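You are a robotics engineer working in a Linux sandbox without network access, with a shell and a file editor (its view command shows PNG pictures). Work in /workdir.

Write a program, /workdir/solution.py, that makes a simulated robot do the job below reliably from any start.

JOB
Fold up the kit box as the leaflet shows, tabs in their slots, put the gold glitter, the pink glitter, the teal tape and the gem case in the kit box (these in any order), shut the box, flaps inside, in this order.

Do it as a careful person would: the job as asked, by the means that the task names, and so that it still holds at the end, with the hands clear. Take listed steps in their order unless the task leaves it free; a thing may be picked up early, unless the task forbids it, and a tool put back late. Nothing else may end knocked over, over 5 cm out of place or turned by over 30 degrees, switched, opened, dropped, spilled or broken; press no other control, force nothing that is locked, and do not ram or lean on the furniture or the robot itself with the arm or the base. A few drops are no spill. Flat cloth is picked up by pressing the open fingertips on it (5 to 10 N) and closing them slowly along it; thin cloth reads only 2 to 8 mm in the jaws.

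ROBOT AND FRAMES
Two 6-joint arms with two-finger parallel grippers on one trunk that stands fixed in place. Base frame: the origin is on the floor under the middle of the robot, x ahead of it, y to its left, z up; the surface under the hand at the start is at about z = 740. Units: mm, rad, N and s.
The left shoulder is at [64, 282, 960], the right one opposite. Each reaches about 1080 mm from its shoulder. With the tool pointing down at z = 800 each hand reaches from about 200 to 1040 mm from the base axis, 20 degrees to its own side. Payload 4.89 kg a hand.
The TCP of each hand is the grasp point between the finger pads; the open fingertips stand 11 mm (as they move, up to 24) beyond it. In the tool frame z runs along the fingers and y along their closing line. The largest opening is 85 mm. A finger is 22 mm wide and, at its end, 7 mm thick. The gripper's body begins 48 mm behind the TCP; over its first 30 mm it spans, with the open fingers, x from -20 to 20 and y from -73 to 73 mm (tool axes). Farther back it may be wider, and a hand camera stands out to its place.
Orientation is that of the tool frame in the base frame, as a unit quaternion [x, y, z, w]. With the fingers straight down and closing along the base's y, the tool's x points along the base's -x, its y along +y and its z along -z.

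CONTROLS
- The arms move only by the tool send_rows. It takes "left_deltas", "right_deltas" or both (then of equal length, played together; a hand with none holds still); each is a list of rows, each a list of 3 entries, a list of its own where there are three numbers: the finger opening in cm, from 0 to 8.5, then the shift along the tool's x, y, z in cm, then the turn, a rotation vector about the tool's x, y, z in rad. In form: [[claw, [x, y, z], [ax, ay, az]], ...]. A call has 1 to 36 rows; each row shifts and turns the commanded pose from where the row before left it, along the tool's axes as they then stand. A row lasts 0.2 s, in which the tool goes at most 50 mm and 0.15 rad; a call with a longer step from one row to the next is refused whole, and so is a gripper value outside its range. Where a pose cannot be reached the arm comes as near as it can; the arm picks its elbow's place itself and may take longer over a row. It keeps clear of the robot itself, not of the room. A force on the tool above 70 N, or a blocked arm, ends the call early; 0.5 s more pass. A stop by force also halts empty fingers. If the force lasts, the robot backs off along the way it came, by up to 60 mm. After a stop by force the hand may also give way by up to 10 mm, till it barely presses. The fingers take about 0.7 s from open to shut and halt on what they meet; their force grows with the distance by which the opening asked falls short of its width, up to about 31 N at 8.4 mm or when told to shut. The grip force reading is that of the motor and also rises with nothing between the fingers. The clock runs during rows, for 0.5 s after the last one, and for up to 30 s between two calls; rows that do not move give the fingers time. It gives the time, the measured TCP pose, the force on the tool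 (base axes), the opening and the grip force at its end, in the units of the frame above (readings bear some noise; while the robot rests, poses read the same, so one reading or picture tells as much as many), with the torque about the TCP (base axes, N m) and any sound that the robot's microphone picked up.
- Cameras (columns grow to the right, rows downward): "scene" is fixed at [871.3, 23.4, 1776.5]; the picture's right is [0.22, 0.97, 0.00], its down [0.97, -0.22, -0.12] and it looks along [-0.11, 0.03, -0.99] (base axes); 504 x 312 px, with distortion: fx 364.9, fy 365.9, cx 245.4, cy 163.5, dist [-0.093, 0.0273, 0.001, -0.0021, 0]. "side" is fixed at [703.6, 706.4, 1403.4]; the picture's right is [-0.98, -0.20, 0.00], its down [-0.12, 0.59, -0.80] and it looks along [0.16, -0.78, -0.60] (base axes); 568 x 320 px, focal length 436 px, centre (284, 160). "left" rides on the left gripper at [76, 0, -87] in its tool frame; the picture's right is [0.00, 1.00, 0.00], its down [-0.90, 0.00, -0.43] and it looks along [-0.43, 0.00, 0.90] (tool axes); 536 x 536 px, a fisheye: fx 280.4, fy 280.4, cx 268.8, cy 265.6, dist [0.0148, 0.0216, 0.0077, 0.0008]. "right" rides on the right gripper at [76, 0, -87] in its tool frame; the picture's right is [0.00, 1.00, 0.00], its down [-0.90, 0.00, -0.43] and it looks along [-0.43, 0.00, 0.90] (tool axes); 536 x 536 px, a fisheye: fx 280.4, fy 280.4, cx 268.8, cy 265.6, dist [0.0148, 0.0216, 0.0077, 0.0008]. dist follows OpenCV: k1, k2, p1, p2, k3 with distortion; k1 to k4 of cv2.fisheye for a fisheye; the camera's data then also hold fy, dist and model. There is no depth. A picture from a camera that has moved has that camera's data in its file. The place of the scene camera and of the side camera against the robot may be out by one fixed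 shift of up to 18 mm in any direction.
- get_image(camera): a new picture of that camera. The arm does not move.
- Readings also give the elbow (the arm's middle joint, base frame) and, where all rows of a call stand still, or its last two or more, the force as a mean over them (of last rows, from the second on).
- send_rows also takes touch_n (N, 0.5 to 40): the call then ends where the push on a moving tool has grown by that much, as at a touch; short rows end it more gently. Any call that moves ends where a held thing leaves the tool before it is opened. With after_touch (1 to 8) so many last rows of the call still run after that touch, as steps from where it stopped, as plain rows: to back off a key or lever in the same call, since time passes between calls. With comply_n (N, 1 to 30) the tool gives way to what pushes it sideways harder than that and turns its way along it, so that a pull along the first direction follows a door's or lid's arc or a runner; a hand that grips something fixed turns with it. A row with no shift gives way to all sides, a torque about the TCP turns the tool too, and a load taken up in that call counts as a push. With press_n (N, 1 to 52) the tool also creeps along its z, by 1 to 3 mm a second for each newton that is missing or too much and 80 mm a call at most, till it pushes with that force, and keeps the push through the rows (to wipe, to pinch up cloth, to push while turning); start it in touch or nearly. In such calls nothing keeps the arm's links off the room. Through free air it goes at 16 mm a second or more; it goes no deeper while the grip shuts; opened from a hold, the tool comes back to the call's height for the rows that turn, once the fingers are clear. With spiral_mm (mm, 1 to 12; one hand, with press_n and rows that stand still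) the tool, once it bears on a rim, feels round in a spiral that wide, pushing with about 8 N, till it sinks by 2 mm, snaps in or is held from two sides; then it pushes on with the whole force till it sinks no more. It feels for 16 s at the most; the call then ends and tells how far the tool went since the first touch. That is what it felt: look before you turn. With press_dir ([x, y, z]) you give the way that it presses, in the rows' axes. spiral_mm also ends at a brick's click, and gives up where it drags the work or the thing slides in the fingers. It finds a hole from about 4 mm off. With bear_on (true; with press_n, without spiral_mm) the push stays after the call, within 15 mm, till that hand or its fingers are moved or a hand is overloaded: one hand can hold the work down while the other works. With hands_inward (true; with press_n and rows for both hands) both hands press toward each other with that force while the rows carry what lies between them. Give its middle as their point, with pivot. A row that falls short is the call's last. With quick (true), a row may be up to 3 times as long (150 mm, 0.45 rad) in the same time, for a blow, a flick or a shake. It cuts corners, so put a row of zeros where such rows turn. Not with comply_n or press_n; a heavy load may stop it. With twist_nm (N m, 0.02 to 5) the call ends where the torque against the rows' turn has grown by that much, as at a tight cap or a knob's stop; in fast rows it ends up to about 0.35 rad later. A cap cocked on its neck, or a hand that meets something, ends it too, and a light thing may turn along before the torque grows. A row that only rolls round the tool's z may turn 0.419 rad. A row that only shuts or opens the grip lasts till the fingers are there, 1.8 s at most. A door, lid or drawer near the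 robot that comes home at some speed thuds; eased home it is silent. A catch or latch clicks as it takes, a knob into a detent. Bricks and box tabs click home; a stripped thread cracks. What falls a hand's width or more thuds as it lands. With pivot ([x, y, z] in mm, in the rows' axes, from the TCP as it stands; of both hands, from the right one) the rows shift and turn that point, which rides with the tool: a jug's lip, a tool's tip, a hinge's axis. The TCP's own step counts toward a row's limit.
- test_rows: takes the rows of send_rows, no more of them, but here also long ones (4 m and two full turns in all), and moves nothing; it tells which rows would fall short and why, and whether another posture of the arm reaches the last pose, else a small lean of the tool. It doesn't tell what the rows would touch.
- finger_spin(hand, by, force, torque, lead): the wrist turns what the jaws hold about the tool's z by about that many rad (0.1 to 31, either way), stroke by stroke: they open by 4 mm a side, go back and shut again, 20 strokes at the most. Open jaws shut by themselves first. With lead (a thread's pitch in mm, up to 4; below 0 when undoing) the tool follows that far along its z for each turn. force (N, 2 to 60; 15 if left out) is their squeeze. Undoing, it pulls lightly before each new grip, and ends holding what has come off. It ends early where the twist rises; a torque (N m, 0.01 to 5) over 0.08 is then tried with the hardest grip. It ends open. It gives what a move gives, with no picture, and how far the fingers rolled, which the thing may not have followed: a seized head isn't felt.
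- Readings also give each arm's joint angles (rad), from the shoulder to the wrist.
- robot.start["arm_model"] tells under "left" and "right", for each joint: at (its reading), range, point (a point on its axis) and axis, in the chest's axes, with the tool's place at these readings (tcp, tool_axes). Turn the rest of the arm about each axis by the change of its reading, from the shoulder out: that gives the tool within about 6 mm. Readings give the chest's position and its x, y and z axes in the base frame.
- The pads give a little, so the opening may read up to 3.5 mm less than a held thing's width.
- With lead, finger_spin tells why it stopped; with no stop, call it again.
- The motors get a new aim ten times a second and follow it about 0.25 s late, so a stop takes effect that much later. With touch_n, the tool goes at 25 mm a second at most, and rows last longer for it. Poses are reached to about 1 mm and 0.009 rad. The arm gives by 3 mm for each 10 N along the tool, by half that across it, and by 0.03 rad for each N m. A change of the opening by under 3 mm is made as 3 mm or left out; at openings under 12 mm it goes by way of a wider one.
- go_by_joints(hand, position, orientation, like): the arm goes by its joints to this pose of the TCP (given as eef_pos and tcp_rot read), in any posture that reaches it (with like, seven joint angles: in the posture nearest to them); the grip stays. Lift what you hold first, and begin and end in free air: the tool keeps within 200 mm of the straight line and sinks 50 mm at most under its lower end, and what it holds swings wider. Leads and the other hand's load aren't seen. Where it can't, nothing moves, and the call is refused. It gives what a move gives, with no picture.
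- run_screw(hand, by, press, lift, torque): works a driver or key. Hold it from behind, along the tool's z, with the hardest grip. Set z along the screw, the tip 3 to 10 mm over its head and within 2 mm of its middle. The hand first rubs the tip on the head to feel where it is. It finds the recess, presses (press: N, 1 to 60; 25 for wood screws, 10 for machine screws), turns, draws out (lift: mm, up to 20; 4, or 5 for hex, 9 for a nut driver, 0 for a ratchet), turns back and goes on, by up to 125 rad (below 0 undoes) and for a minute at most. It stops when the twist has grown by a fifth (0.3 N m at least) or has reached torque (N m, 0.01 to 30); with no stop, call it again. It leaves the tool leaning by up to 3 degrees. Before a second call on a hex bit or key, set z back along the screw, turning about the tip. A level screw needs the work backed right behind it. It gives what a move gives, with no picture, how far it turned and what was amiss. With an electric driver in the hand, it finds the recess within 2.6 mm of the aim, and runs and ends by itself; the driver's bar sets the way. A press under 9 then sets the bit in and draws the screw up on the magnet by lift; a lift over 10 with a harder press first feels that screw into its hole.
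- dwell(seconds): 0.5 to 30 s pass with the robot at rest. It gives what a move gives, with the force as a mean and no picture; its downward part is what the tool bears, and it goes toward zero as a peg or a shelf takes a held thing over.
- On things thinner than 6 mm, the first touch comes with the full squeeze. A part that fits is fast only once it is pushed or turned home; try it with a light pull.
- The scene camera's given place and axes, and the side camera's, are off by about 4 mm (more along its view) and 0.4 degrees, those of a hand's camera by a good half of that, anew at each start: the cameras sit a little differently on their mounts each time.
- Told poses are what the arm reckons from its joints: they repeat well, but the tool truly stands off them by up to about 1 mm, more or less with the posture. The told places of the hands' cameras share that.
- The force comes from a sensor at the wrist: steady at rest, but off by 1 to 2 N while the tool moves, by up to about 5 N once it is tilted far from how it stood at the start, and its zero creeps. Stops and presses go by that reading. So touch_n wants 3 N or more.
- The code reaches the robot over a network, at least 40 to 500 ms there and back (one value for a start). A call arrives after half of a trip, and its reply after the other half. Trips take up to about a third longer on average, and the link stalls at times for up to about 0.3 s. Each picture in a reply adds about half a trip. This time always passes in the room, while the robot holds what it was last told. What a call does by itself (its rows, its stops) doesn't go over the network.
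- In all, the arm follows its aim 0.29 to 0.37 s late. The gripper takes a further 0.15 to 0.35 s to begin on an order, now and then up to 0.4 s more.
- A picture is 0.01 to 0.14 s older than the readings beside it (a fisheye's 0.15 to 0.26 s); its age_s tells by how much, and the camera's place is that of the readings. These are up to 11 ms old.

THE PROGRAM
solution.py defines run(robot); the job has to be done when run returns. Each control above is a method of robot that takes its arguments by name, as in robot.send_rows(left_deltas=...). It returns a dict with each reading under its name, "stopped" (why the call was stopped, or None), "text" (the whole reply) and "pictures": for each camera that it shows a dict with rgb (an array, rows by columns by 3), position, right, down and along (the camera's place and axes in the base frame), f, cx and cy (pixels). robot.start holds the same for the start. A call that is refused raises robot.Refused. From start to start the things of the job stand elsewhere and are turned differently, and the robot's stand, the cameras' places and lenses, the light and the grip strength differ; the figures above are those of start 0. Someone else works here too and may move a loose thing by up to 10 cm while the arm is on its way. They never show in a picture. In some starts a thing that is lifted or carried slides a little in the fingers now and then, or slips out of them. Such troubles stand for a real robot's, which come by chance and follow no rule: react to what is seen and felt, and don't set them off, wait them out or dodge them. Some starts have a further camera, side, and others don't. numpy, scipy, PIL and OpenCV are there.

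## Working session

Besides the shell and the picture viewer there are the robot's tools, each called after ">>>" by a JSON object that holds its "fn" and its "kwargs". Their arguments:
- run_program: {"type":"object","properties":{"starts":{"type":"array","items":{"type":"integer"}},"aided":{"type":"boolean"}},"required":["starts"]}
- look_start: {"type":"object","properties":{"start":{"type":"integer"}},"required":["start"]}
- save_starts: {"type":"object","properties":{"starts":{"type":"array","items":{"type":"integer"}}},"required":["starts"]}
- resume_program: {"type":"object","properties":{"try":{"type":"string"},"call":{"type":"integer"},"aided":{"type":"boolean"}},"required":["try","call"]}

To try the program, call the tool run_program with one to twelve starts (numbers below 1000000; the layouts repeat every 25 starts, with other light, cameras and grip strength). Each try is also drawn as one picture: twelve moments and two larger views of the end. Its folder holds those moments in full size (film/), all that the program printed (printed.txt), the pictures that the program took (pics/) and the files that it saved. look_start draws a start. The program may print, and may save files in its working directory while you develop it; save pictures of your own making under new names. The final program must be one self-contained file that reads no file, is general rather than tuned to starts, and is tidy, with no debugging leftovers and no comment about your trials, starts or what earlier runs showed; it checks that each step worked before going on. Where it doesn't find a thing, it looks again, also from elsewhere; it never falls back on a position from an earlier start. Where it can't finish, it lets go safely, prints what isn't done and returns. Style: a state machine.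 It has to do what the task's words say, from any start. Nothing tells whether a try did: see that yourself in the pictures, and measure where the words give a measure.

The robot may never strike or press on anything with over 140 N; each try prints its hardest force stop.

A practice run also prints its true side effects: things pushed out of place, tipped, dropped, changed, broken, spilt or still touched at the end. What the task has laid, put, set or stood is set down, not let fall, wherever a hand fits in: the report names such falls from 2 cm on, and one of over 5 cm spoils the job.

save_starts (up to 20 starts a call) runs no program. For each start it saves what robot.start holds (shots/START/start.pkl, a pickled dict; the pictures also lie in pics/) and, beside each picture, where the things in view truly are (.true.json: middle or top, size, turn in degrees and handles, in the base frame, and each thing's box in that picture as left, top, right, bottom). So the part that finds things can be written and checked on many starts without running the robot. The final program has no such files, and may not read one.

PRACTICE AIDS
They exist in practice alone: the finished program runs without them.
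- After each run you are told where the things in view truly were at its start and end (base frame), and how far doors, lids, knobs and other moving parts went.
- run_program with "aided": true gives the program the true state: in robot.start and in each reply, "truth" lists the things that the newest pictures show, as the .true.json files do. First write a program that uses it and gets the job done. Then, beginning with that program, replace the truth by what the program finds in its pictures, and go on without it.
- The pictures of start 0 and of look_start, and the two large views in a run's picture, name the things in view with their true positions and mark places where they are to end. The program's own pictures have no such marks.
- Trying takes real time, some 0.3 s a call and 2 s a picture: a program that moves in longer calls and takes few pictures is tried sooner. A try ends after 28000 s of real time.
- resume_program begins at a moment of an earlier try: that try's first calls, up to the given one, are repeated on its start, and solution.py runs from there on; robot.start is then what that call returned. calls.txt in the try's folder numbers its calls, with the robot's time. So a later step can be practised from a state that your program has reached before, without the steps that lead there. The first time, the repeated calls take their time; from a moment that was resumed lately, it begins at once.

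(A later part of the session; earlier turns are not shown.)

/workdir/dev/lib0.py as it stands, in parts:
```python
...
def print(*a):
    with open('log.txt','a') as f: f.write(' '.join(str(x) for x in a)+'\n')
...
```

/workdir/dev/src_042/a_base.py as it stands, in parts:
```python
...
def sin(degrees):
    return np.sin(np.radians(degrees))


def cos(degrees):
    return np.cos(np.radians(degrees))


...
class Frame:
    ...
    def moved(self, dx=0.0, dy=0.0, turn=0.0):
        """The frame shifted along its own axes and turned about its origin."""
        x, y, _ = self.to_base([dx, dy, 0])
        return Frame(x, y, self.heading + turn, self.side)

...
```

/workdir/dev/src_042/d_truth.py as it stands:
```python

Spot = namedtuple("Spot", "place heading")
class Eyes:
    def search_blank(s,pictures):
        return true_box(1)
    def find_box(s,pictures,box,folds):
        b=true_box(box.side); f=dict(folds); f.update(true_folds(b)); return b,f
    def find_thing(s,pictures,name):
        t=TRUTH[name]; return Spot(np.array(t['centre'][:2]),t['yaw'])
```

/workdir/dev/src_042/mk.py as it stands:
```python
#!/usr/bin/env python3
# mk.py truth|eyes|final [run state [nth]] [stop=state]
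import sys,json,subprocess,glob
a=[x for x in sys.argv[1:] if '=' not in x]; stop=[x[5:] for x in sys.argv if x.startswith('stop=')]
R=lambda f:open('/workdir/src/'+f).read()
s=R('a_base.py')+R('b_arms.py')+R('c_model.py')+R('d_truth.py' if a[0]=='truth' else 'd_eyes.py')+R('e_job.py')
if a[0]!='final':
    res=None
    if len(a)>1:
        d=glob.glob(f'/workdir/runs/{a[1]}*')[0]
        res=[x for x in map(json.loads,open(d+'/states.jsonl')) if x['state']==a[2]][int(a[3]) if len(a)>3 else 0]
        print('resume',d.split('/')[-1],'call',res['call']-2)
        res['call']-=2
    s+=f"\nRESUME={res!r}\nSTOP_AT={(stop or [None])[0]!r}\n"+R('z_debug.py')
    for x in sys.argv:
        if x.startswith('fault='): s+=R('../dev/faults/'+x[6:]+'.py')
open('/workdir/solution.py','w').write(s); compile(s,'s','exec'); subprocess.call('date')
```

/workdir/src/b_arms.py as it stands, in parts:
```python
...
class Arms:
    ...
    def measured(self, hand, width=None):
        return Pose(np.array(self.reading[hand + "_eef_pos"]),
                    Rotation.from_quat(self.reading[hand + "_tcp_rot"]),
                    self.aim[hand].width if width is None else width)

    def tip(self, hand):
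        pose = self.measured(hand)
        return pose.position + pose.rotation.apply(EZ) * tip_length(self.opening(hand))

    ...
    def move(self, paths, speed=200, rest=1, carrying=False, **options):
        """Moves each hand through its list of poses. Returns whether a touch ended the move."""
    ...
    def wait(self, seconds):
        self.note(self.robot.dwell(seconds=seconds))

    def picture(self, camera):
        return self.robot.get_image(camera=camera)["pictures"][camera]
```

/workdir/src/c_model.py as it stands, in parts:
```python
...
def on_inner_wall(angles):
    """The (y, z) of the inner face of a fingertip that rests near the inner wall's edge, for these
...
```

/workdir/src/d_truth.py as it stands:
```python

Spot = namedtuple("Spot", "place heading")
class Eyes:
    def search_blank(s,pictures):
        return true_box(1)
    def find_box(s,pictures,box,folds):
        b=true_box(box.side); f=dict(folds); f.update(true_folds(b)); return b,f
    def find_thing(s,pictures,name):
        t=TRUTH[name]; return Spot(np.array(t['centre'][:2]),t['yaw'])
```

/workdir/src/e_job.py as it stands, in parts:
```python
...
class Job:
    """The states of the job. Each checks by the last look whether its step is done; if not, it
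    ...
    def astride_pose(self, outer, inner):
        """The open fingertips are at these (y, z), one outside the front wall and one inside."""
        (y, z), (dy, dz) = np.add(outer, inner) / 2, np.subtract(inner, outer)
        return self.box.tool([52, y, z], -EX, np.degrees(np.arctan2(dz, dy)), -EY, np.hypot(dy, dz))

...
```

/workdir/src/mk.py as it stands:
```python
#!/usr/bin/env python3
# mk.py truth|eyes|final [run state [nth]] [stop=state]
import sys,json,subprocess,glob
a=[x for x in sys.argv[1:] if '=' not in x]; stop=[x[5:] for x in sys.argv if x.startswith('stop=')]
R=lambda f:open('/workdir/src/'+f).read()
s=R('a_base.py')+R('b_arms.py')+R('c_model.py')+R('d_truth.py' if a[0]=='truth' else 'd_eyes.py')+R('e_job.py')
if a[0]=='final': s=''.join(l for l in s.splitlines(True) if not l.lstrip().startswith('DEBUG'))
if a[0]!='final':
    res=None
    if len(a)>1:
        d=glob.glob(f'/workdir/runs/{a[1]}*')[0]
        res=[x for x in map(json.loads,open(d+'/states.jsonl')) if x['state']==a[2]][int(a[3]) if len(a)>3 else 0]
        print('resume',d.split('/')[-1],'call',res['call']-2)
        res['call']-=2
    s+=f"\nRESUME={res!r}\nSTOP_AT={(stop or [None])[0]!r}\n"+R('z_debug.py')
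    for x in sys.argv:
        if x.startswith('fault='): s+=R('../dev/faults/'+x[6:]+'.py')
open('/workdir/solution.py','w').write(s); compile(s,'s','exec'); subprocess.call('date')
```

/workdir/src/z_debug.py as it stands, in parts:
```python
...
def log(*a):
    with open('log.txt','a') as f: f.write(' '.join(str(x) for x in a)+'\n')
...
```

```bash
cd /workdir; for d in runs/051_* runs/042_*; do [ -f $d/log.txt ] || continue; echo "$(basename $d): $(grep -E 'raise_flat_wall/lift_edge|/raise_flat_wall:|/roll_inner_wall' $d/log.txt | sed -n '5,12p' | sed -E 's/^[0-9]+ [^ ]+ L\([^)]*\)(f\([^)]*\))? //; s/\|[-0-9,]+//; s/ +/ /g; s/[nf](S|FE|BE)=[-0-9]+ ?//g' | tr '\n' ';' | cut -c1-420)"; done
```

```text
051_start46: F(1,-157,40.9)f(-2,-10,9) WT=11 IW=47;F(0,-192,1.1) WT=0 IW=21;F(-0,-64,72.7)f(1,-2,3) FW=69 WT=12 IW=70;F(-0,-155,72.1) FW=33 WT=1 IW=36;F(51,-185,72.2)w49.9 ;F(52,-53,66.3)f(-0,-1,2)w49.9 FW=86 WT=11 IW=74 ;F(52,-49,53.9)f(-1,-0,4)w41.7 IW=90;F(52,-51,42.5)f(-2,-0,4)w36.3 FW=90 IW=106;
051_start47: F(0,-157,40.3)f(-1,-10,8) IW=46 WT=12;F(-0,-191,0.6) IW=20 WT=0;F(-0,-63,73.8)f(1,-2,2) IW=67 WT=13 FW=71;F(-1,-154,71.9) IW=34 WT=1 FW=34;F(51,-185,72.4)w49.6 ;F(51,-53,67.2)f(-0,-1,2)w50.1 IW=71 WT=11 FW=88 ;F(51,-49,54.8)f(1,-0,2)w42.0 IW=88;F(51,-50,43.8)f(1,-0,3)w38.1 IW=103;
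051_start48: 
051_start49: F(1,-157,40.4)f(-0,-10,9) IW=47 WT=11;F(-0,-192,1.2) IW=20 WT=0;F(0,-64,73.3)f(2,-2,2) IW=66 WT=12 FW=72;F(1,-155,71.3) IW=34 WT=1 FW=34;F(53,-185,71.9)w50.0 ;F(53,-53,65.4)f(1,-0,3)w50.0 IW=72 WT=12 FW=88 ;F(53,-49,52.9)f(1,-1,3)w42.0 IW=89;F(53,-50,42.3)f(-0,-0,3)w38.4 IW=105;
051_start50: F(-1,-155,36.9)f(0,-5,2) IW=48 WT=13;F(-0,-192,0.5) IW=21 WT=1;F(0,-63,72.3)f(1,-1,3) IW=68 WT=13 FW=71;F(-0,-155,71.9) IW=34 WT=1 FW=33;F(52,-184,71.7)w49.9 ;F(52,-53,66.5)f(3,-1,3)w52.8 IW=66 WT=10 FW=71;F(52,-50,56.4)f(0,-2,5)w42.5 IW=95 FW=65 LOST;F(52,-49,55.1)f(-3,-3,10)w42.7 IW=100;
051_start53: F(-0,-158,41.2)f(-2,-11,10) IW=46 WT=10;F(-1,-191,0.9) IW=19 WT=-0;F(0,-63,73.6)f(1,-2,3) IW=70 WT=13 FW=68;F(0,-155,71.6) IW=35 WT=1 FW=32;F(53,-185,71.5)w49.6 ;F(52,-53,65.8)f(0,-1,3)w50.0 IW=73 WT=11 FW=86;F(52,-49,53.6)f(0,-0,3)w42.2 IW=90;F(52,-50,43.1)f(0,-0,4)w38.1 IW=105 FW=90 ;
051_start54: F(0,-157,40.2)f(-1,-10,9) WT=11 IW=47;F(0,-192,1.0) WT=0 IW=20;F(0,-64,73.3)f(1,-2,3) WT=13 IW=69 FW=69;F(-0,-155,72.5) WT=1 IW=34 FW=32;F(52,-185,72.8)w49.9 ;F(52,-54,66.3)f(2,-0,3)w50.5 WT=11 IW=73 FW=86 ;F(52,-49,54.0)f(1,-1,4)w41.5 IW=90;F(51,-50,42.9)f(1,0,3)w36.9 IW=105 FW=89;
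051_start57: F(1,-157,40.3)f(-4,-10,9) IW=48 WT=11;F(0,-192,1.0) IW=21 WT=0;F(1,-64,73.1)f(0,-1,2) IW=68 WT=12 FW=71;F(-0,-155,71.9) IW=35 WT=1 FW=33;F(52,-185,71.8)w49.5 ;F(52,-54,66.1)f(0,-0,3)w50.1 IW=72 WT=11 FW=87;F(52,-49,53.8)f(1,-0,3)w42.0 IW=88;F(52,-50,43.1)f(1,0,3)w38.1 IW=104 FW=90 ;
051_start58: 97 raise_flat_wall/lift_edge:899 F(0,-157,41.1)f(-1,-9,8) L(1,48,7.5)f(-3,8,24) IW=47 WT=12;98 raise_flat_wall/lift_edge:901 F(0,-192,1.2) L(1,48,7.6)f(-3,7,25) IW=20 WT=0;99 fold_front_wall/raise_flat_wall:967 F(-0,-65,73.8)f(0,-2,3) L(1,45,7.6)f(-3,6,25) IW=67 FW=70 WT=13;100 fold_front_wall/raise_flat_wall:968 F(0,-155,71.9) L(1,45,7.6)f(-3,6,25) IW=34 FW=32 WT=1;101 fold_front_wall/raise_flat_wall:972 F(52,-186,7
051_start62: 97 raise_flat_wall/lift_edge:899 F(1,-157,40.5)f(-0,-9,8) L(2,47,7.6)f(-2,7,25) WT=11 IW=48;98 raise_flat_wall/lift_edge:901 F(0,-192,1.1) L(2,47,7.6)f(-2,7,25) WT=0 IW=20;99 fold_front_wall/raise_flat_wall:967 F(1,-64,72.8)f(1,-2,3) L(2,45,7.6)f(-1,6,25) FW=69 WT=13 IW=70;100 fold_front_wall/raise_flat_wall:968 F(0,-155,71.4) L(2,45,7.7)f(-1,6,25) FW=32 WT=1 IW=35;101 fold_front_wall/raise_flat_wall:972 F(53,-185,71
051_start63: 97 raise_flat_wall/lift_edge:899 F(1,-156,40.8)f(-0,-9,8) L(2,49,7.5)f(-3,9,24) IW=47 WT=12;98 raise_flat_wall/lift_edge:901 F(0,-192,1.1) L(3,48,7.5)f(-2,8,24) IW=20 WT=0;99 fold_front_wall/raise_flat_wall:967 F(1,-64,73.5)f(1,-1,2) L(3,46,7.4)f(-2,7,24) IW=67 WT=13 FW=71;100 fold_front_wall/raise_flat_wall:968 F(1,-154,72.2) L(3,46,7.5)f(-2,8,24) IW=33 WT=1 FW=32;101 fold_front_wall/raise_flat_wall:972 F(53,-185,72
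051_start65: 97 raise_flat_wall/lift_edge:892 F(0,-180,-1.1)f(1,-16,2) L(2,47,7.2)f(-4,6,24) ;98 raise_flat_wall/lift_edge:899 F(1,-157,40.6)f(-3,-12,10) L(2,48,7.3)f(-3,8,24) IW=48 WT=10;99 raise_flat_wall/lift_edge:901 F(0,-192,0.5) L(2,48,7.2)f(-3,7,24) IW=21 WT=0;100 fold_front_wall/raise_flat_wall:967 F(1,-64,73.5)f(1,-1,2) L(2,46,7.1)f(-2,6,24) IW=66 WT=13 FW=70;101 fold_front_wall/raise_flat_wall:968 F(0,-156,72.1) L(2,46,
042_start26: 97 raise_flat_wall/lift_edge:848 F(1,-179,-0.6)f(-0,-17,2) L(2,46,8.2)f(-6,8,26) ;98 raise_flat_wall/lift_edge:855 F(1,-155,40.6)f(-1,-10,10) L(3,48,8.0)f(-4,11,25) IW=49 WT=11;99 raise_flat_wall/lift_edge:857 F(0,-192,0.3) L(3,47,8.0)f(-4,9,25) IW=21 WT=0;100 fold_front_wall/raise_flat_wall:922 F(1,-63,73.8)f(1,-2,2) L(3,44,8.0)f(-3,8,25) FW=71 IW=66 WT=13;101 fold_front_wall/raise_flat_wall:924 F(-0,-155,71.9) L(3,
042_start31: F(1,-157,39.6)f(-2,-10,10) IW=48 WT=11;F(-0,-192,0.3) IW=20 WT=0;F(0,-64,73.0)f(2,-2,3) IW=68 WT=13 FW=69;F(0,-156,72.0) IW=34 WT=1 FW=32;F(52,-186,71.6)w50.4 ;F(51,-54,66.0)f(0,0,3)w50.4 IW=71 WT=11 FW=87 ;F(52,-49,53.0)f(-1,1,4)w41.6 IW=89;F(52,-51,42.6)f(-0,0,4)w37.6 IW=104;
042_start35: F(-0,-155,38.1)f(-0,-6,2) IW=48 WT=14;F(-0,-192,0.7) IW=21 WT=1;F(-1,-63,73.4)f(3,-1,2) IW=67 WT=12 FW=72;F(-1,-155,72.1) IW=34 WT=1 FW=33;F(51,-184,72.6)w50.4 ;F(51,-53,66.0)f(-1,0,2)w50.4 IW=71 WT=12 FW=89;F(51,-49,53.7)f(1,0,3)w41.5 IW=88;F(51,-50,43.1)f(0,0,3)w39.6 IW=103 ;
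042_start36: F(1,-175,-0.1)f(0,-15,2) ;F(1,-175,-0.1)f(1,-18,4) ;F(1,-151,40.5)f(0,-10,10) IW=48 WT=10;F(-0,-192,1.0) IW=21 WT=0;F(0,-63,73.1)f(1,-1,2) IW=68 WT=13 FW=70;F(-0,-155,71.8) IW=34 WT=1 FW=33;F(52,-185,72.2)w49.6 ;F(52,-53,65.7)f(1,0,2)w50.0 IW=73 WT=11 FW=87 ;
042_start39: F(0,-157,41.1)f(0,-10,8) IW=45 WT=13;F(-0,-192,1.2) IW=20 WT=2;F(0,-64,72.8)f(0,-2,3) IW=67 WT=15 FW=70;F(-0,-155,72.3) IW=34 WT=4 FW=33;F(52,-184,72.3)w49.9 ;F(52,-53,65.7)f(0,-0,3)w49.9 IW=73 WT=14 FW=85 ;F(52,-49,53.7)f(0,-0,4)w42.4 IW=88;F(51,-50,43.1)f(-1,1,4)w38.9 IW=102 FW=90;
042_start41: F(1,-157,40.8)f(1,-10,9) IW=47 WT=12;F(-0,-192,0.8) IW=20 WT=0;F(1,-64,74.0)f(1,-2,3) IW=65 WT=12 FW=72;F(0,-155,72.2) IW=33 WT=1 FW=34;F(52,-186,72.6)w50.5 ;F(52,-53,66.7)f(0,-1,3)w50.8 IW=70 WT=12 FW=88 ;F(52,-50,54.2)f(-1,-1,3)w41.6 IW=89;F(53,-51,43.9)f(1,0,4)w37.3 IW=104;
042_start42: F(0,-155,37.3)f(-0,-5,2) IW=47 WT=14;F(-0,-192,1.2) IW=21 WT=1;F(0,-63,73.9)f(2,-1,3) IW=66 WT=13 FW=72;F(0,-155,72.6) IW=34 WT=1 FW=34;F(52,-185,72.1)w49.9 ;F(51,-53,66.5)f(1,-0,3)w49.9 IW=72 WT=12 FW=87 ;F(51,-49,54.3)f(-0,-0,3)w41.7 IW=89;F(51,-50,43.6)f(-0,0,3)w37.8 IW=104 FW=90;
042_start43: F(1,-157,40.7)f(0,-9,8) WT=13 IW=45;F(1,-192,0.6) WT=1 IW=19;F(2,-64,71.9)f(1,-2,2) WT=15 FW=68 IW=70;F(1,-155,70.7) WT=4 FW=31 IW=35;F(52,-185,72.0)w50.4 ;F(53,-53,65.7)f(-1,-0,2)w50.4 WT=14 FW=85 IW=73 ;F(53,-49,53.2)f(0,-0,3)w41.5 IW=89;F(54,-51,42.5)f(-1,0,3)w37.9 FW=89 IW=104;
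042_start44: F(1,-179,0.5)f(1,-17,2) ;F(0,-156,42.9)f(-1,-11,12) IW=49 WT=10;F(-0,-192,1.8) IW=21 WT=-0;F(-1,-63,73.7)f(1,-2,3) IW=68 WT=13 FW=70 ;F(0,-156,71.5) IW=34 WT=1 FW=33;F(53,-185,72.4)w50.6 ;F(52,-53,66.6)f(1,-0,3)w50.6 IW=73 WT=12 FW=86 ;F(52,-49,54.3)f(0,-0,4)w41.9 IW=90;
042_start45: F(2,-157,41.0)f(-0,-9,8) IW=47 WT=12;F(-0,-191,1.3) IW=20 WT=0;F(1,-63,73.6)f(-0,-1,3) IW=67 FW=71 WT=12;F(1,-155,72.2) IW=34 FW=33 WT=1;F(52,-185,72.2)w50.4 ;F(53,-53,67.0)f(1,1,3)w50.8 IW=72 FW=86 WT=12 ;F(53,-50,54.3)f(0,1,3)w42.0 IW=90;F(52,-51,44.9)f(0,1,3)w38.1 IW=104 LOST;
```

```bash
cd /workdir; cat dev/faults/roll.py; sed -n 98,104p runs/051_start50/calls.txt | cut -c1-200; cat > dev/faults/probe50.py <<'EOF'
def _probe(s):
    arms,front=s.arms,s.front
    x,y,z=s.tip(front); s.box=s.box.moved(dy=y+184.4)
    arms.aim[front]=arms.measured(front,50)
    way = [(-160, 72)] + [on_inner_wall(angles) for angles in (
        (33, 1, 33), (48, 3, 39), (62, 5, 45), (76, 7, 52), (86, 9, 58), (90, 11, 72))]
    log(np.round(way).tolist())
    poses = [s.astride_pose((y - 50, z), (y, z)) for y, z in way]
    arms.move({front: poses}, speed=50)
    for c in ('side',s.front,s.rear,'scene'):
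        try: arms.picture(c)
        except Exception as e: log(e)
    raise SystemExit
_i2=Job.__init__
def _i3(s,r):
    _i2(s,r); s.survey=lambda:_probe(s)
Job.__init__=_i3
EOF
cd src; ./mk.py eyes 051_start50 fold_front_wall fault=probe50
```

```text
_roll=Job.roll_inner_wall; N=[0]
def roll(s):
    _roll(s); N[0]+=1
    if N[0]<3: raise Trouble('injected')
Job.roll_inner_wall=roll
98 255.1 s send_rows
99 256.9 s send_rows
100 260.5 s send_rows
101 265.3 s send_rows
102 267.2 s send_rows
103 268.8 s send_rows
104 270.6 s send_rows
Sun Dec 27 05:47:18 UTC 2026
resume 051_start50 call 85
```

>>> {"fn": "resume_program", "kwargs": {"try": "051_start50", "call": 100, "aided": true}}

```text
start 50: the program ran to its end; ended at 266 s after 5 calls; force stops 0; side effects: kb box is still touched; kb box inner is still touched; picture: runs/052_start50/film.png
truly, at the start (base frame, mm): kit box middle [772.0, -138.0, 741.0], turned -3.0 degrees; gold glitter middle [981.0, 127.0, 758.0], turned -88.0 degrees; kit box inside top [772.0, -136.0, 743.0], turned -3.0 degrees; pink glitter middle [986.0, -23.0, 758.0], turned -88.0 degrees; teal tape middle [983.0, 52.0, 757.0], turned -88.0 degrees; gem case middle [988.0, -103.0, 757.0], turned -88.0 degrees; kit box left front ear middle [656.0, -225.0, 741.0], turned to -0.0 degrees (shut 90.0, open 0.0); kit box inner wall middle [764.0, -286.0, 741.0], turned to -0.0 degrees (shut 90.0, open 0.0); kit box wall top middle [766.0, -258.0, 741.0], turned to -0.0 degrees (shut 90.0, open 0.0); kit box front wall middle [767.0, -230.0, 741.0], turned to -0.0 degrees (shut 90.0, open 0.0); kit box left side middle [660.0, -132.0, 741.0], turned to -0.0 degrees (shut 90.0, open 0.0); kit box right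 front ear middle [879.0, -236.0, 741.0], turned to -0.0 degrees (shut 90.0, open 0.0); kit box left back ear middle [665.0, -41.0, 741.0], turned to 0.0 degrees (shut 90.0, open 0.0); kit box back wall middle [777.0, -46.0, 741.0], turned to -0.0 degrees (shut 90.0, open 0.0); kit box right side middle [883.0, -144.0, 741.0], turned to -0.0 degrees (shut 90.0, open 0.0); kit box lid flap middle [785.0, 122.0, 741.0], turned to 0.0 degrees (shut 90.0, open 0.0)
truly, at the end (base frame, mm): kit box middle [749.0, -104.0, 741.0], turned -1.0 degrees; gold glitter middle [981.0, 127.0, 758.0], turned -88.0 degrees; kit box inside top [749.0, -102.0, 743.0], turned -1.0 degrees; pink glitter middle [986.0, -23.0, 758.0], turned -88.0 degrees; teal tape middle [983.0, 52.0, 757.0], turned -88.0 degrees; gem case middle [988.0, -103.0, 757.0], turned -88.0 degrees; kit box back wall middle [750.0, -12.0, 741.0], turned to 0.3 degrees (shut 90.0, open 0.0); kit box inner wall middle [749.0, -147.0, 802.0], turned to 71.3 degrees (shut 90.0, open 0.0); kit box right front ear middle [809.0, -168.0, 770.0], turned to 89.2 degrees (shut 90.0, open 0.0); kit box wall top middle [749.0, -172.0, 795.0], turned to 11.3 degrees (shut 90.0, open 0.0); kit box front wall middle [749.0, -172.0, 767.0], turned to 87.6 degrees (shut 90.0, open 0.0); kit box right side middle [839.0, -105.0, 766.0], turned to 83.4 degrees (shut 90.0, open 0.0); kit box right back ear middle [844.0, -14.0, 766.0], turned to -10.2 degrees (shut 90.0, open 0.0); kit box left back ear middle [655.0, -12.0, 766.0], turned to -10.6 degrees (shut 90.0, open 0.0); kit box left side middle [660.0, -103.0, 766.0], turned to 83.2 degrees (shut 90.0, open 0.0); kit box lid middle [751.0, 74.0, 742.0], turned to -0.3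 degrees (shut 90.0, open 0.0)
truly, parts that move: kit box left front ear turns from 90 (shut) to 0 (open) degrees: -0 at the start, -24.3 to 147.4 on the way, 87 at the end; kit box inner wall turns from 90 (shut) to 0 (open) degrees: -0 at the start, -0 to 71.3 on the way, 71.3 at the end; kit box wall top turns from 90 (shut) to 0 (open) degrees: -0 at the start, -0 to 13.4 on the way, 11.3 at the end; kit box front wall turns from 90 (shut) to 0 (open) degrees: -0 at the start, -0.1 to 87.6 on the way, 87.6 at the end; kit box left side turns from 90 (shut) to 0 (open) degrees: -0 at the start, -0 to 144.8 on the way, 83.2 at the end; kit box right front ear turns from 90 (shut) to 0 (open) degrees: -0 at the start, -23.8 to 145.7 on the way, 89.2 at the end; kit box left back ear turns from 90 (shut) to 0 (open) degrees: 0 at the start, -24.3 to 0.1 on the way, -10.6 at the end; kit box back wall turns from 90 (shut) to 0 (open) degrees: -0 at the start, -0 to 0.3 on the way, 0.3 at the end
```

```bash
cd /workdir; cat runs/052_start50/log.txt | cut -c1-250; cat > dev/faults/pics.py <<'EOF'
def _probe(s):
    s.arms.wait(0.5)
    for c in ('side',s.front,s.rear,'scene'):
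        try: s.arms.picture(c)
        except Exception as e: log(e)
    raise SystemExit
_i2=Job.__init__
def _i3(s,r):
    _i2(s,r); s.survey=lambda:_probe(s)
Job.__init__=_i3
EOF
cd src; ./mk.py eyes 051_start50 fold_front_wall fault=pics
```

```text
[[-160.0, 72.0], [-140.0, 73.0], [-113.0, 88.0], [-85.0, 93.0], [-56.0, 89.0], [-38.0, 80.0], [-29.0, 65.0]]
86 <lambda>/_probe:1566 L(3,45,7.4)f(-3,4,25) F(53,-54,66.4)f(0,0,3)w50.4 |2,0,-1 IW=71 fBE=-10 nBE=-11 fS=83 nS=83 WT=11 FW=88 fFE=89 nFE=87
stopped as asked
== end 265.3
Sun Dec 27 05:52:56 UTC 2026
resume 051_start50 call 85
```

>>> {"fn": "resume_program", "kwargs": {"try": "051_start50", "call": 101, "aided": true}}

```text
start 50: the program ran to its end; ended at 267 s after 5 calls; force stops 0; side effects: kb box is still touched; kb box inner is still touched; picture: runs/053_start50/film.png
truly, at the start (base frame, mm): kit box middle [772.0, -138.0, 741.0], turned -3.0 degrees; gold glitter middle [981.0, 127.0, 758.0], turned -88.0 degrees; kit box inside top [772.0, -136.0, 743.0], turned -3.0 degrees; pink glitter middle [986.0, -23.0, 758.0], turned -88.0 degrees; teal tape middle [983.0, 52.0, 757.0], turned -88.0 degrees; gem case middle [988.0, -103.0, 757.0], turned -88.0 degrees; kit box left front ear middle [656.0, -225.0, 741.0], turned to -0.0 degrees (shut 90.0, open 0.0); kit box inner wall middle [764.0, -286.0, 741.0], turned to -0.0 degrees (shut 90.0, open 0.0); kit box wall top middle [766.0, -258.0, 741.0], turned to -0.0 degrees (shut 90.0, open 0.0); kit box front wall middle [767.0, -230.0, 741.0], turned to -0.0 degrees (shut 90.0, open 0.0); kit box left side middle [660.0, -132.0, 741.0], turned to -0.0 degrees (shut 90.0, open 0.0); kit box right front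 ear middle [879.0, -236.0, 741.0], turned to -0.0 degrees (shut 90.0, open 0.0); kit box left back ear middle [665.0, -41.0, 741.0], turned to 0.0 degrees (shut 90.0, open 0.0); kit box back wall middle [777.0, -46.0, 741.0], turned to -0.0 degrees (shut 90.0, open 0.0); kit box right side middle [883.0, -144.0, 741.0], turned to -0.0 degrees (shut 90.0, open 0.0); kit box lid flap middle [785.0, 122.0, 741.0], turned to 0.0 degrees (shut 90.0, open 0.0)
truly, at the end (base frame, mm): kit box middle [749.0, -104.0, 741.0], turned -1.0 degrees; gold glitter middle [981.0, 127.0, 758.0], turned -88.0 degrees; kit box inside top [749.0, -102.0, 743.0], turned -1.0 degrees; pink glitter middle [986.0, -23.0, 758.0], turned -88.0 degrees; teal tape middle [983.0, 52.0, 757.0], turned -88.0 degrees; gem case middle [988.0, -103.0, 757.0], turned -88.0 degrees; kit box back wall middle [750.0, -12.0, 741.0], turned to 0.3 degrees (shut 90.0, open 0.0); kit box inner wall middle [749.0, -167.0, 809.0], turned to 66.4 degrees (shut 90.0, open 0.0); kit box right front ear middle [809.0, -170.0, 770.0], turned to 86.3 degrees (shut 90.0, open 0.0); kit box wall top middle [748.0, -188.0, 792.0], turned to 10.2 degrees (shut 90.0, open 0.0); kit box front wall middle [748.0, -179.0, 765.0], turned to 71.0 degrees (shut 90.0, open 0.0); kit box right side middle [839.0, -105.0, 766.0], turned to 83.4 degrees (shut 90.0, open 0.0); kit box right back ear middle [844.0, -14.0, 766.0], turned to -10.2 degrees (shut 90.0, open 0.0); kit box left back ear middle [655.0, -12.0, 766.0], turned to -10.6 degrees (shut 90.0, open 0.0); kit box left side middle [660.0, -103.0, 766.0], turned to 83.2 degrees (shut 90.0, open 0.0); kit box lid middle [751.0, 74.0, 742.0], turned to -0.3 degrees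 (shut 90.0, open 0.0)
truly, parts that move: kit box left front ear turns from 90 (shut) to 0 (open) degrees: -0 at the start, -0 to -0 on the way, -0 at the end; kit box inner wall turns from 90 (shut) to 0 (open) degrees: -0 at the start, -0 to 66.4 on the way, 66.4 at the end; kit box wall top turns from 90 (shut) to 0 (open) degrees: -0 at the start, -0 to 10.2 on the way, 10.2 at the end; kit box front wall turns from 90 (shut) to 0 (open) degrees: -0 at the start, -0 to 71 on the way, 71 at the end; kit box left side turns from 90 (shut) to 0 (open) degrees: -0 at the start, -0 to 83.2 on the way, 83.2 at the end; kit box right front ear turns from 90 (shut) to 0 (open) degrees: -0 at the start, -0 to 86.3 on the way, 86.3 at the end; kit box left back ear turns from 90 (shut) to 0 (open) degrees: 0 at the start, -10.6 to 0 on the way, -10.6 at the end; kit box back wall turns from 90 (shut) to 0 (open) degrees: -0 at the start, -0 to 0.3 on the way, 0.3 at the end
```

```bash
cd /workdir; ls runs/053_start50/pics; python3 -c "
from PIL import Image
import glob
fs=sorted(f for f in glob.glob('runs/053_start50/pics/*.png') if '000_' not in f)
print(fs)
W=Image.new('RGB',(1600,1072))
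for i,f in enumerate(fs[:4]):
    im=Image.open(f).convert('RGB')
    if 'left' in f or 'right' in f: im=im.crop((100,180,436,405))
    W.paste(im.resize((800,536),Image.LANCZOS),(800*(i%2),536*(i//2)))
W.save('/tmp/a.png')"
```

```text
133_side.json
133_side.png
134_right.json
134_right.png
135_left.json
135_left.png
136_scene.json
136_scene.png
['runs/053_start50/pics/133_side.png', 'runs/053_start50/pics/134_right.png', 'runs/053_start50/pics/135_left.png', 'runs/053_start50/pics/136_scene.png']
```

View /tmp/a.png

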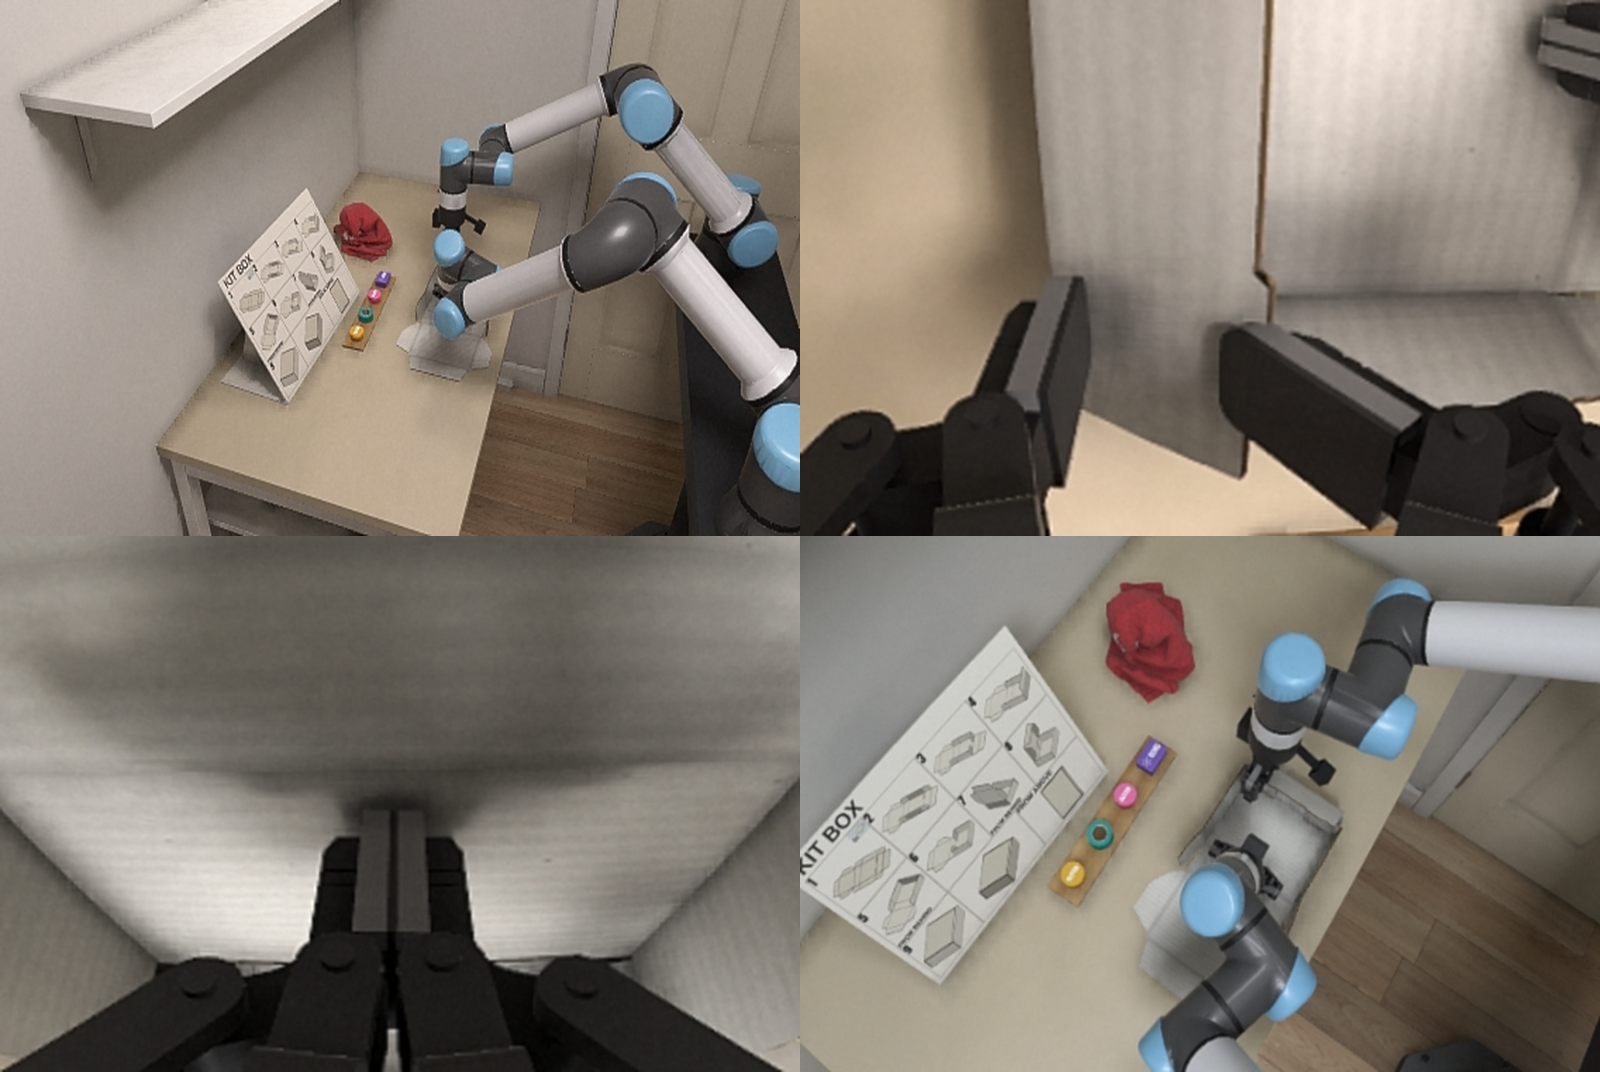

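```bash
cd /workdir; python3 - <<'EOF'
import glob,re,numpy as np
for d in sorted(glob.glob('runs/0[345]*')):
    try: L=open(d+'/log.txt').read().split('\n')
    except: continue
    w=[re.search(r'F\([^)]*\)(?:f\([^)]*\))?w([\d.]+)',l) for l in L if re.search(r'fold_front_wall/raise_flat_wall',l)]
    w=[float(m.group(1)) for m in w if m]
    f=[re.search(r'F\([^)]*\)f\(([^)]*)\)',l) for l in L if 'fold_front_wall/roll_inner_wall' in l]
    f=[np.linalg.norm(eval(m.group(1))) for m in f if m]
    if f: print(d[5:],w[-1:] ,round(max(f)),end=' | ')
EOF
```

```text
039_start3 [] 13 | 042_start26 [50.0] 14 | 042_start31 [50.4] 12 | 042_start35 [50.4] 12 | 042_start36 [50.0] 10 | 042_start39 [49.9] 9 | 042_start41 [50.8] 9 | 042_start42 [49.9] 10 | 042_start43 [50.4] 9 | 042_start44 [50.6] 10 | 042_start45 [50.8] 11 | 051_start46 [49.9] 10 | 051_start47 [50.1] 10 | 051_start49 [50.0] 9 | 051_start50 [52.8] 59 | 051_start53 [50.0] 9 | 051_start54 [50.5] 10 | 051_start57 [50.1] 8 | 051_start58 [50.7] 11 | 051_start62 [49.9] 10 | 051_start63 [50.5] 10 | 051_start65 [50.4] 11 | 
```

```bash
cd /workdir; cat > dev/faults/probe50.py <<'EOF'
def _probe(s):
    arms,front=s.arms,s.front
    x,y,z=s.tip(front); s.box=s.box.moved(dy=y+184.4)
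    arms.aim[front]=arms.measured(front,50)
    way = [(-160, 72)] + [on_inner_wall(angles) for angles in (
        (33, 1, 33), (48, 3, 39), (62, 5, 45), (76, 7, 52), (86, 9, 58), (90, 11, 72))]
    for lean in (20,0):
        poses = [s.astride_pose((y - 50*cos(lean), z-50*sin(lean)), (y, z)) for y, z in way]
        arms.move({front: poses[:1]})
        for p in poses[1:]: arms.move({front: [p]}, speed=50,rest=0)
        arms.move({front: poses[::-1]}, speed=100)
    raise SystemExit
_i2=Job.__init__
def _i3(s,r):
    _i2(s,r); s.survey=lambda:_probe(s)
Job.__init__=_i3
EOF
cd src; ./mk.py eyes 051_start50 fold_front_wall fault=probe50
```

```text
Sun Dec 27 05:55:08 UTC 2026
resume 051_start50 call 85
```

>>> {"fn": "resume_program", "kwargs": {"try": "051_start50", "call": 100, "aided": true}}

```text
start 50: the program ran to its end; ended at 287 s after 16 calls; force stops 0; side effects: kb box is still touched; picture: runs/054_start50/film.png
truly, at the start (base frame, mm): kit box middle [772.0, -138.0, 741.0], turned -3.0 degrees; gold glitter middle [981.0, 127.0, 758.0], turned -88.0 degrees; kit box inside top [772.0, -136.0, 743.0], turned -3.0 degrees; pink glitter middle [986.0, -23.0, 758.0], turned -88.0 degrees; teal tape middle [983.0, 52.0, 757.0], turned -88.0 degrees; gem case middle [988.0, -103.0, 757.0], turned -88.0 degrees; kit box left front ear middle [656.0, -225.0, 741.0], turned to -0.0 degrees (shut 90.0, open 0.0); kit box inner wall middle [764.0, -286.0, 741.0], turned to -0.0 degrees (shut 90.0, open 0.0); kit box wall top middle [766.0, -258.0, 741.0], turned to -0.0 degrees (shut 90.0, open 0.0); kit box front wall middle [767.0, -230.0, 741.0], turned to -0.0 degrees (shut 90.0, open 0.0); kit box left side middle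 [660.0, -132.0, 741.0], turned to -0.0 degrees (shut 90.0, open 0.0); kit box right front ear middle [879.0, -236.0, 741.0], turned to -0.0 degrees (shut 90.0, open 0.0); kit box left back ear middle [665.0, -41.0, 741.0], turned to 0.0 degrees (shut 90.0, open 0.0); kit box back wall middle [777.0, -46.0, 741.0], turned to -0.0 degrees (shut 90.0, open 0.0); kit box right side middle [883.0, -144.0, 741.0], turned to -0.0 degrees (shut 90.0, open 0.0); kit box lid flap middle [785.0, 122.0, 741.0], turned to 0.0 degrees (shut 90.0, open 0.0)
truly, at the end (base frame, mm): kit box middle [749.0, -105.0, 741.0], turned -1.0 degrees; gold glitter middle [981.0, 127.0, 758.0], turned -88.0 degrees; kit box inside top [749.0, -103.0, 743.0], turned -1.0 degrees; pink glitter middle [986.0, -23.0, 758.0], turned -88.0 degrees; teal tape middle [983.0, 52.0, 757.0], turned -88.0 degrees; gem case middle [988.0, -103.0, 757.0], turned -88.0 degrees; kit box back wall middle [750.0, -13.0, 742.0], turned to 0.3 degrees (shut 90.0, open 0.0); kit box inner wall middle [748.0, -211.0, 808.0], turned to 37.1 degrees (shut 90.0, open 0.0); kit box right back ear middle [845.0, -15.0, 766.0], turned to -10.2 degrees (shut 90.0, open 0.0); kit box left back ear middle [656.0, -13.0, 766.0], turned to -10.6 degrees (shut 90.0, open 0.0); kit box right side middle [839.0, -106.0, 766.0], turned to 83.2 degrees (shut 90.0, open 0.0); kit box left side middle [660.0, -104.0, 766.0], turned to 83.2 degrees (shut 90.0, open 0.0); kit box wall top middle [748.0, -207.0, 781.0], turned to 1.4 degrees (shut 90.0, open 0.0); kit box lid middle [751.0, 74.0, 742.0], turned to -0.3 degrees (shut 90.0, open 0.0); kit box front wall middle [748.0, -188.0, 760.0], turned to 47.7 degrees (shut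 90.0, open 0.0); kit box left front ear middle [688.0, -169.0, 770.0], turned to 87.2 degrees (shut 90.0, open 0.0)
truly, parts that move: kit box left front ear turns from 90 (shut) to 0 (open) degrees: -0 at the start, -0 to 88.8 on the way, 87.2 at the end; kit box inner wall turns from 90 (shut) to 0 (open) degrees: -0 at the start, -0 to 72.6 on the way, 37.1 at the end; kit box wall top turns from 90 (shut) to 0 (open) degrees: -0 at the start, -0 to 11.4 on the way, 1.4 at the end; kit box front wall turns from 90 (shut) to 0 (open) degrees: -0 at the start, -0 to 90.6 on the way, 47.7 at the end; kit box left side turns from 90 (shut) to 0 (open) degrees: -0 at the start, -0 to 83.2 on the way, 83.2 at the end; kit box right front ear turns from 90 (shut) to 0 (open) degrees: -0 at the start, -0 to 90.8 on the way, 90.8 at the end; kit box left back ear turns from 90 (shut) to 0 (open) degrees: 0 at the start, -10.6 to 0 on the way, -10.6 at the end; kit box back wall turns from 90 (shut) to 0 (open) degrees: -0 at the start, -0 to 0.3 on the way, 0.3 at the end
```

```bash
cd /workdir; sed -E 's/<lambda>.* L\([^)]*\)(f\([^)]*\))?//' runs/054_start50/log.txt | cut -c1-150
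```

```text
86  F(52,-184,63.9)w49.9 |2,0,-1 IW=34 fBE=-10 nBE=-11 fS=84 nS=83 FW=33 fFE=86 nFE=87
87  F(53,-164,63.6)w49.9 |2,0,-1
88  F(52,-137,79.6)w49.9 |2,0,-1 IW=37 FW=48
89  F(52,-108,84.6)w49.9 |2,0,-1 IW=44 WT=4 FW=61
90  F(52,-81,80.5)w49.9 |2,0,-1 IW=52 FW=72
91  F(53,-62,71.9)w50.4 |2,0,-1 IW=58 WT=8 FW=83
92  F(53,-53,57.5)f(0,1,3)w50.4 |2,0,-1 IW=73 WT=11 fFE=89
93  F(52,-184,63.2)w49.9 |2,0,-1 IW=37 WT=1 FW=43
94  F(52,-185,71.9)w49.9 |2,0,-1
95  F(52,-165,72.1)w49.9 |2,0,-1 fFE=86
96  F(52,-138,88.0)w49.9 |2,-1,-1 FW=53
97  F(52,-110,93.2)w49.9 |2,-1,-1 IW=42 FW=66
98  F(53,-82,89.3)w49.9 |2,-1,-1 IW=48 WT=4 FW=79
99  F(53,-64,79.8)w49.9 |2,-1,-1 IW=55 FW=88 fFE=89
100  F(52,-55,66.0)f(0,-1,2)w49.9 |2,-1,-1 IW=69 WT=10 FW=91
101  F(52,-185,71.4)w49.9 |2,-1,-1 IW=37 WT=1 FW=48
stopped as asked
== end 287.4
```

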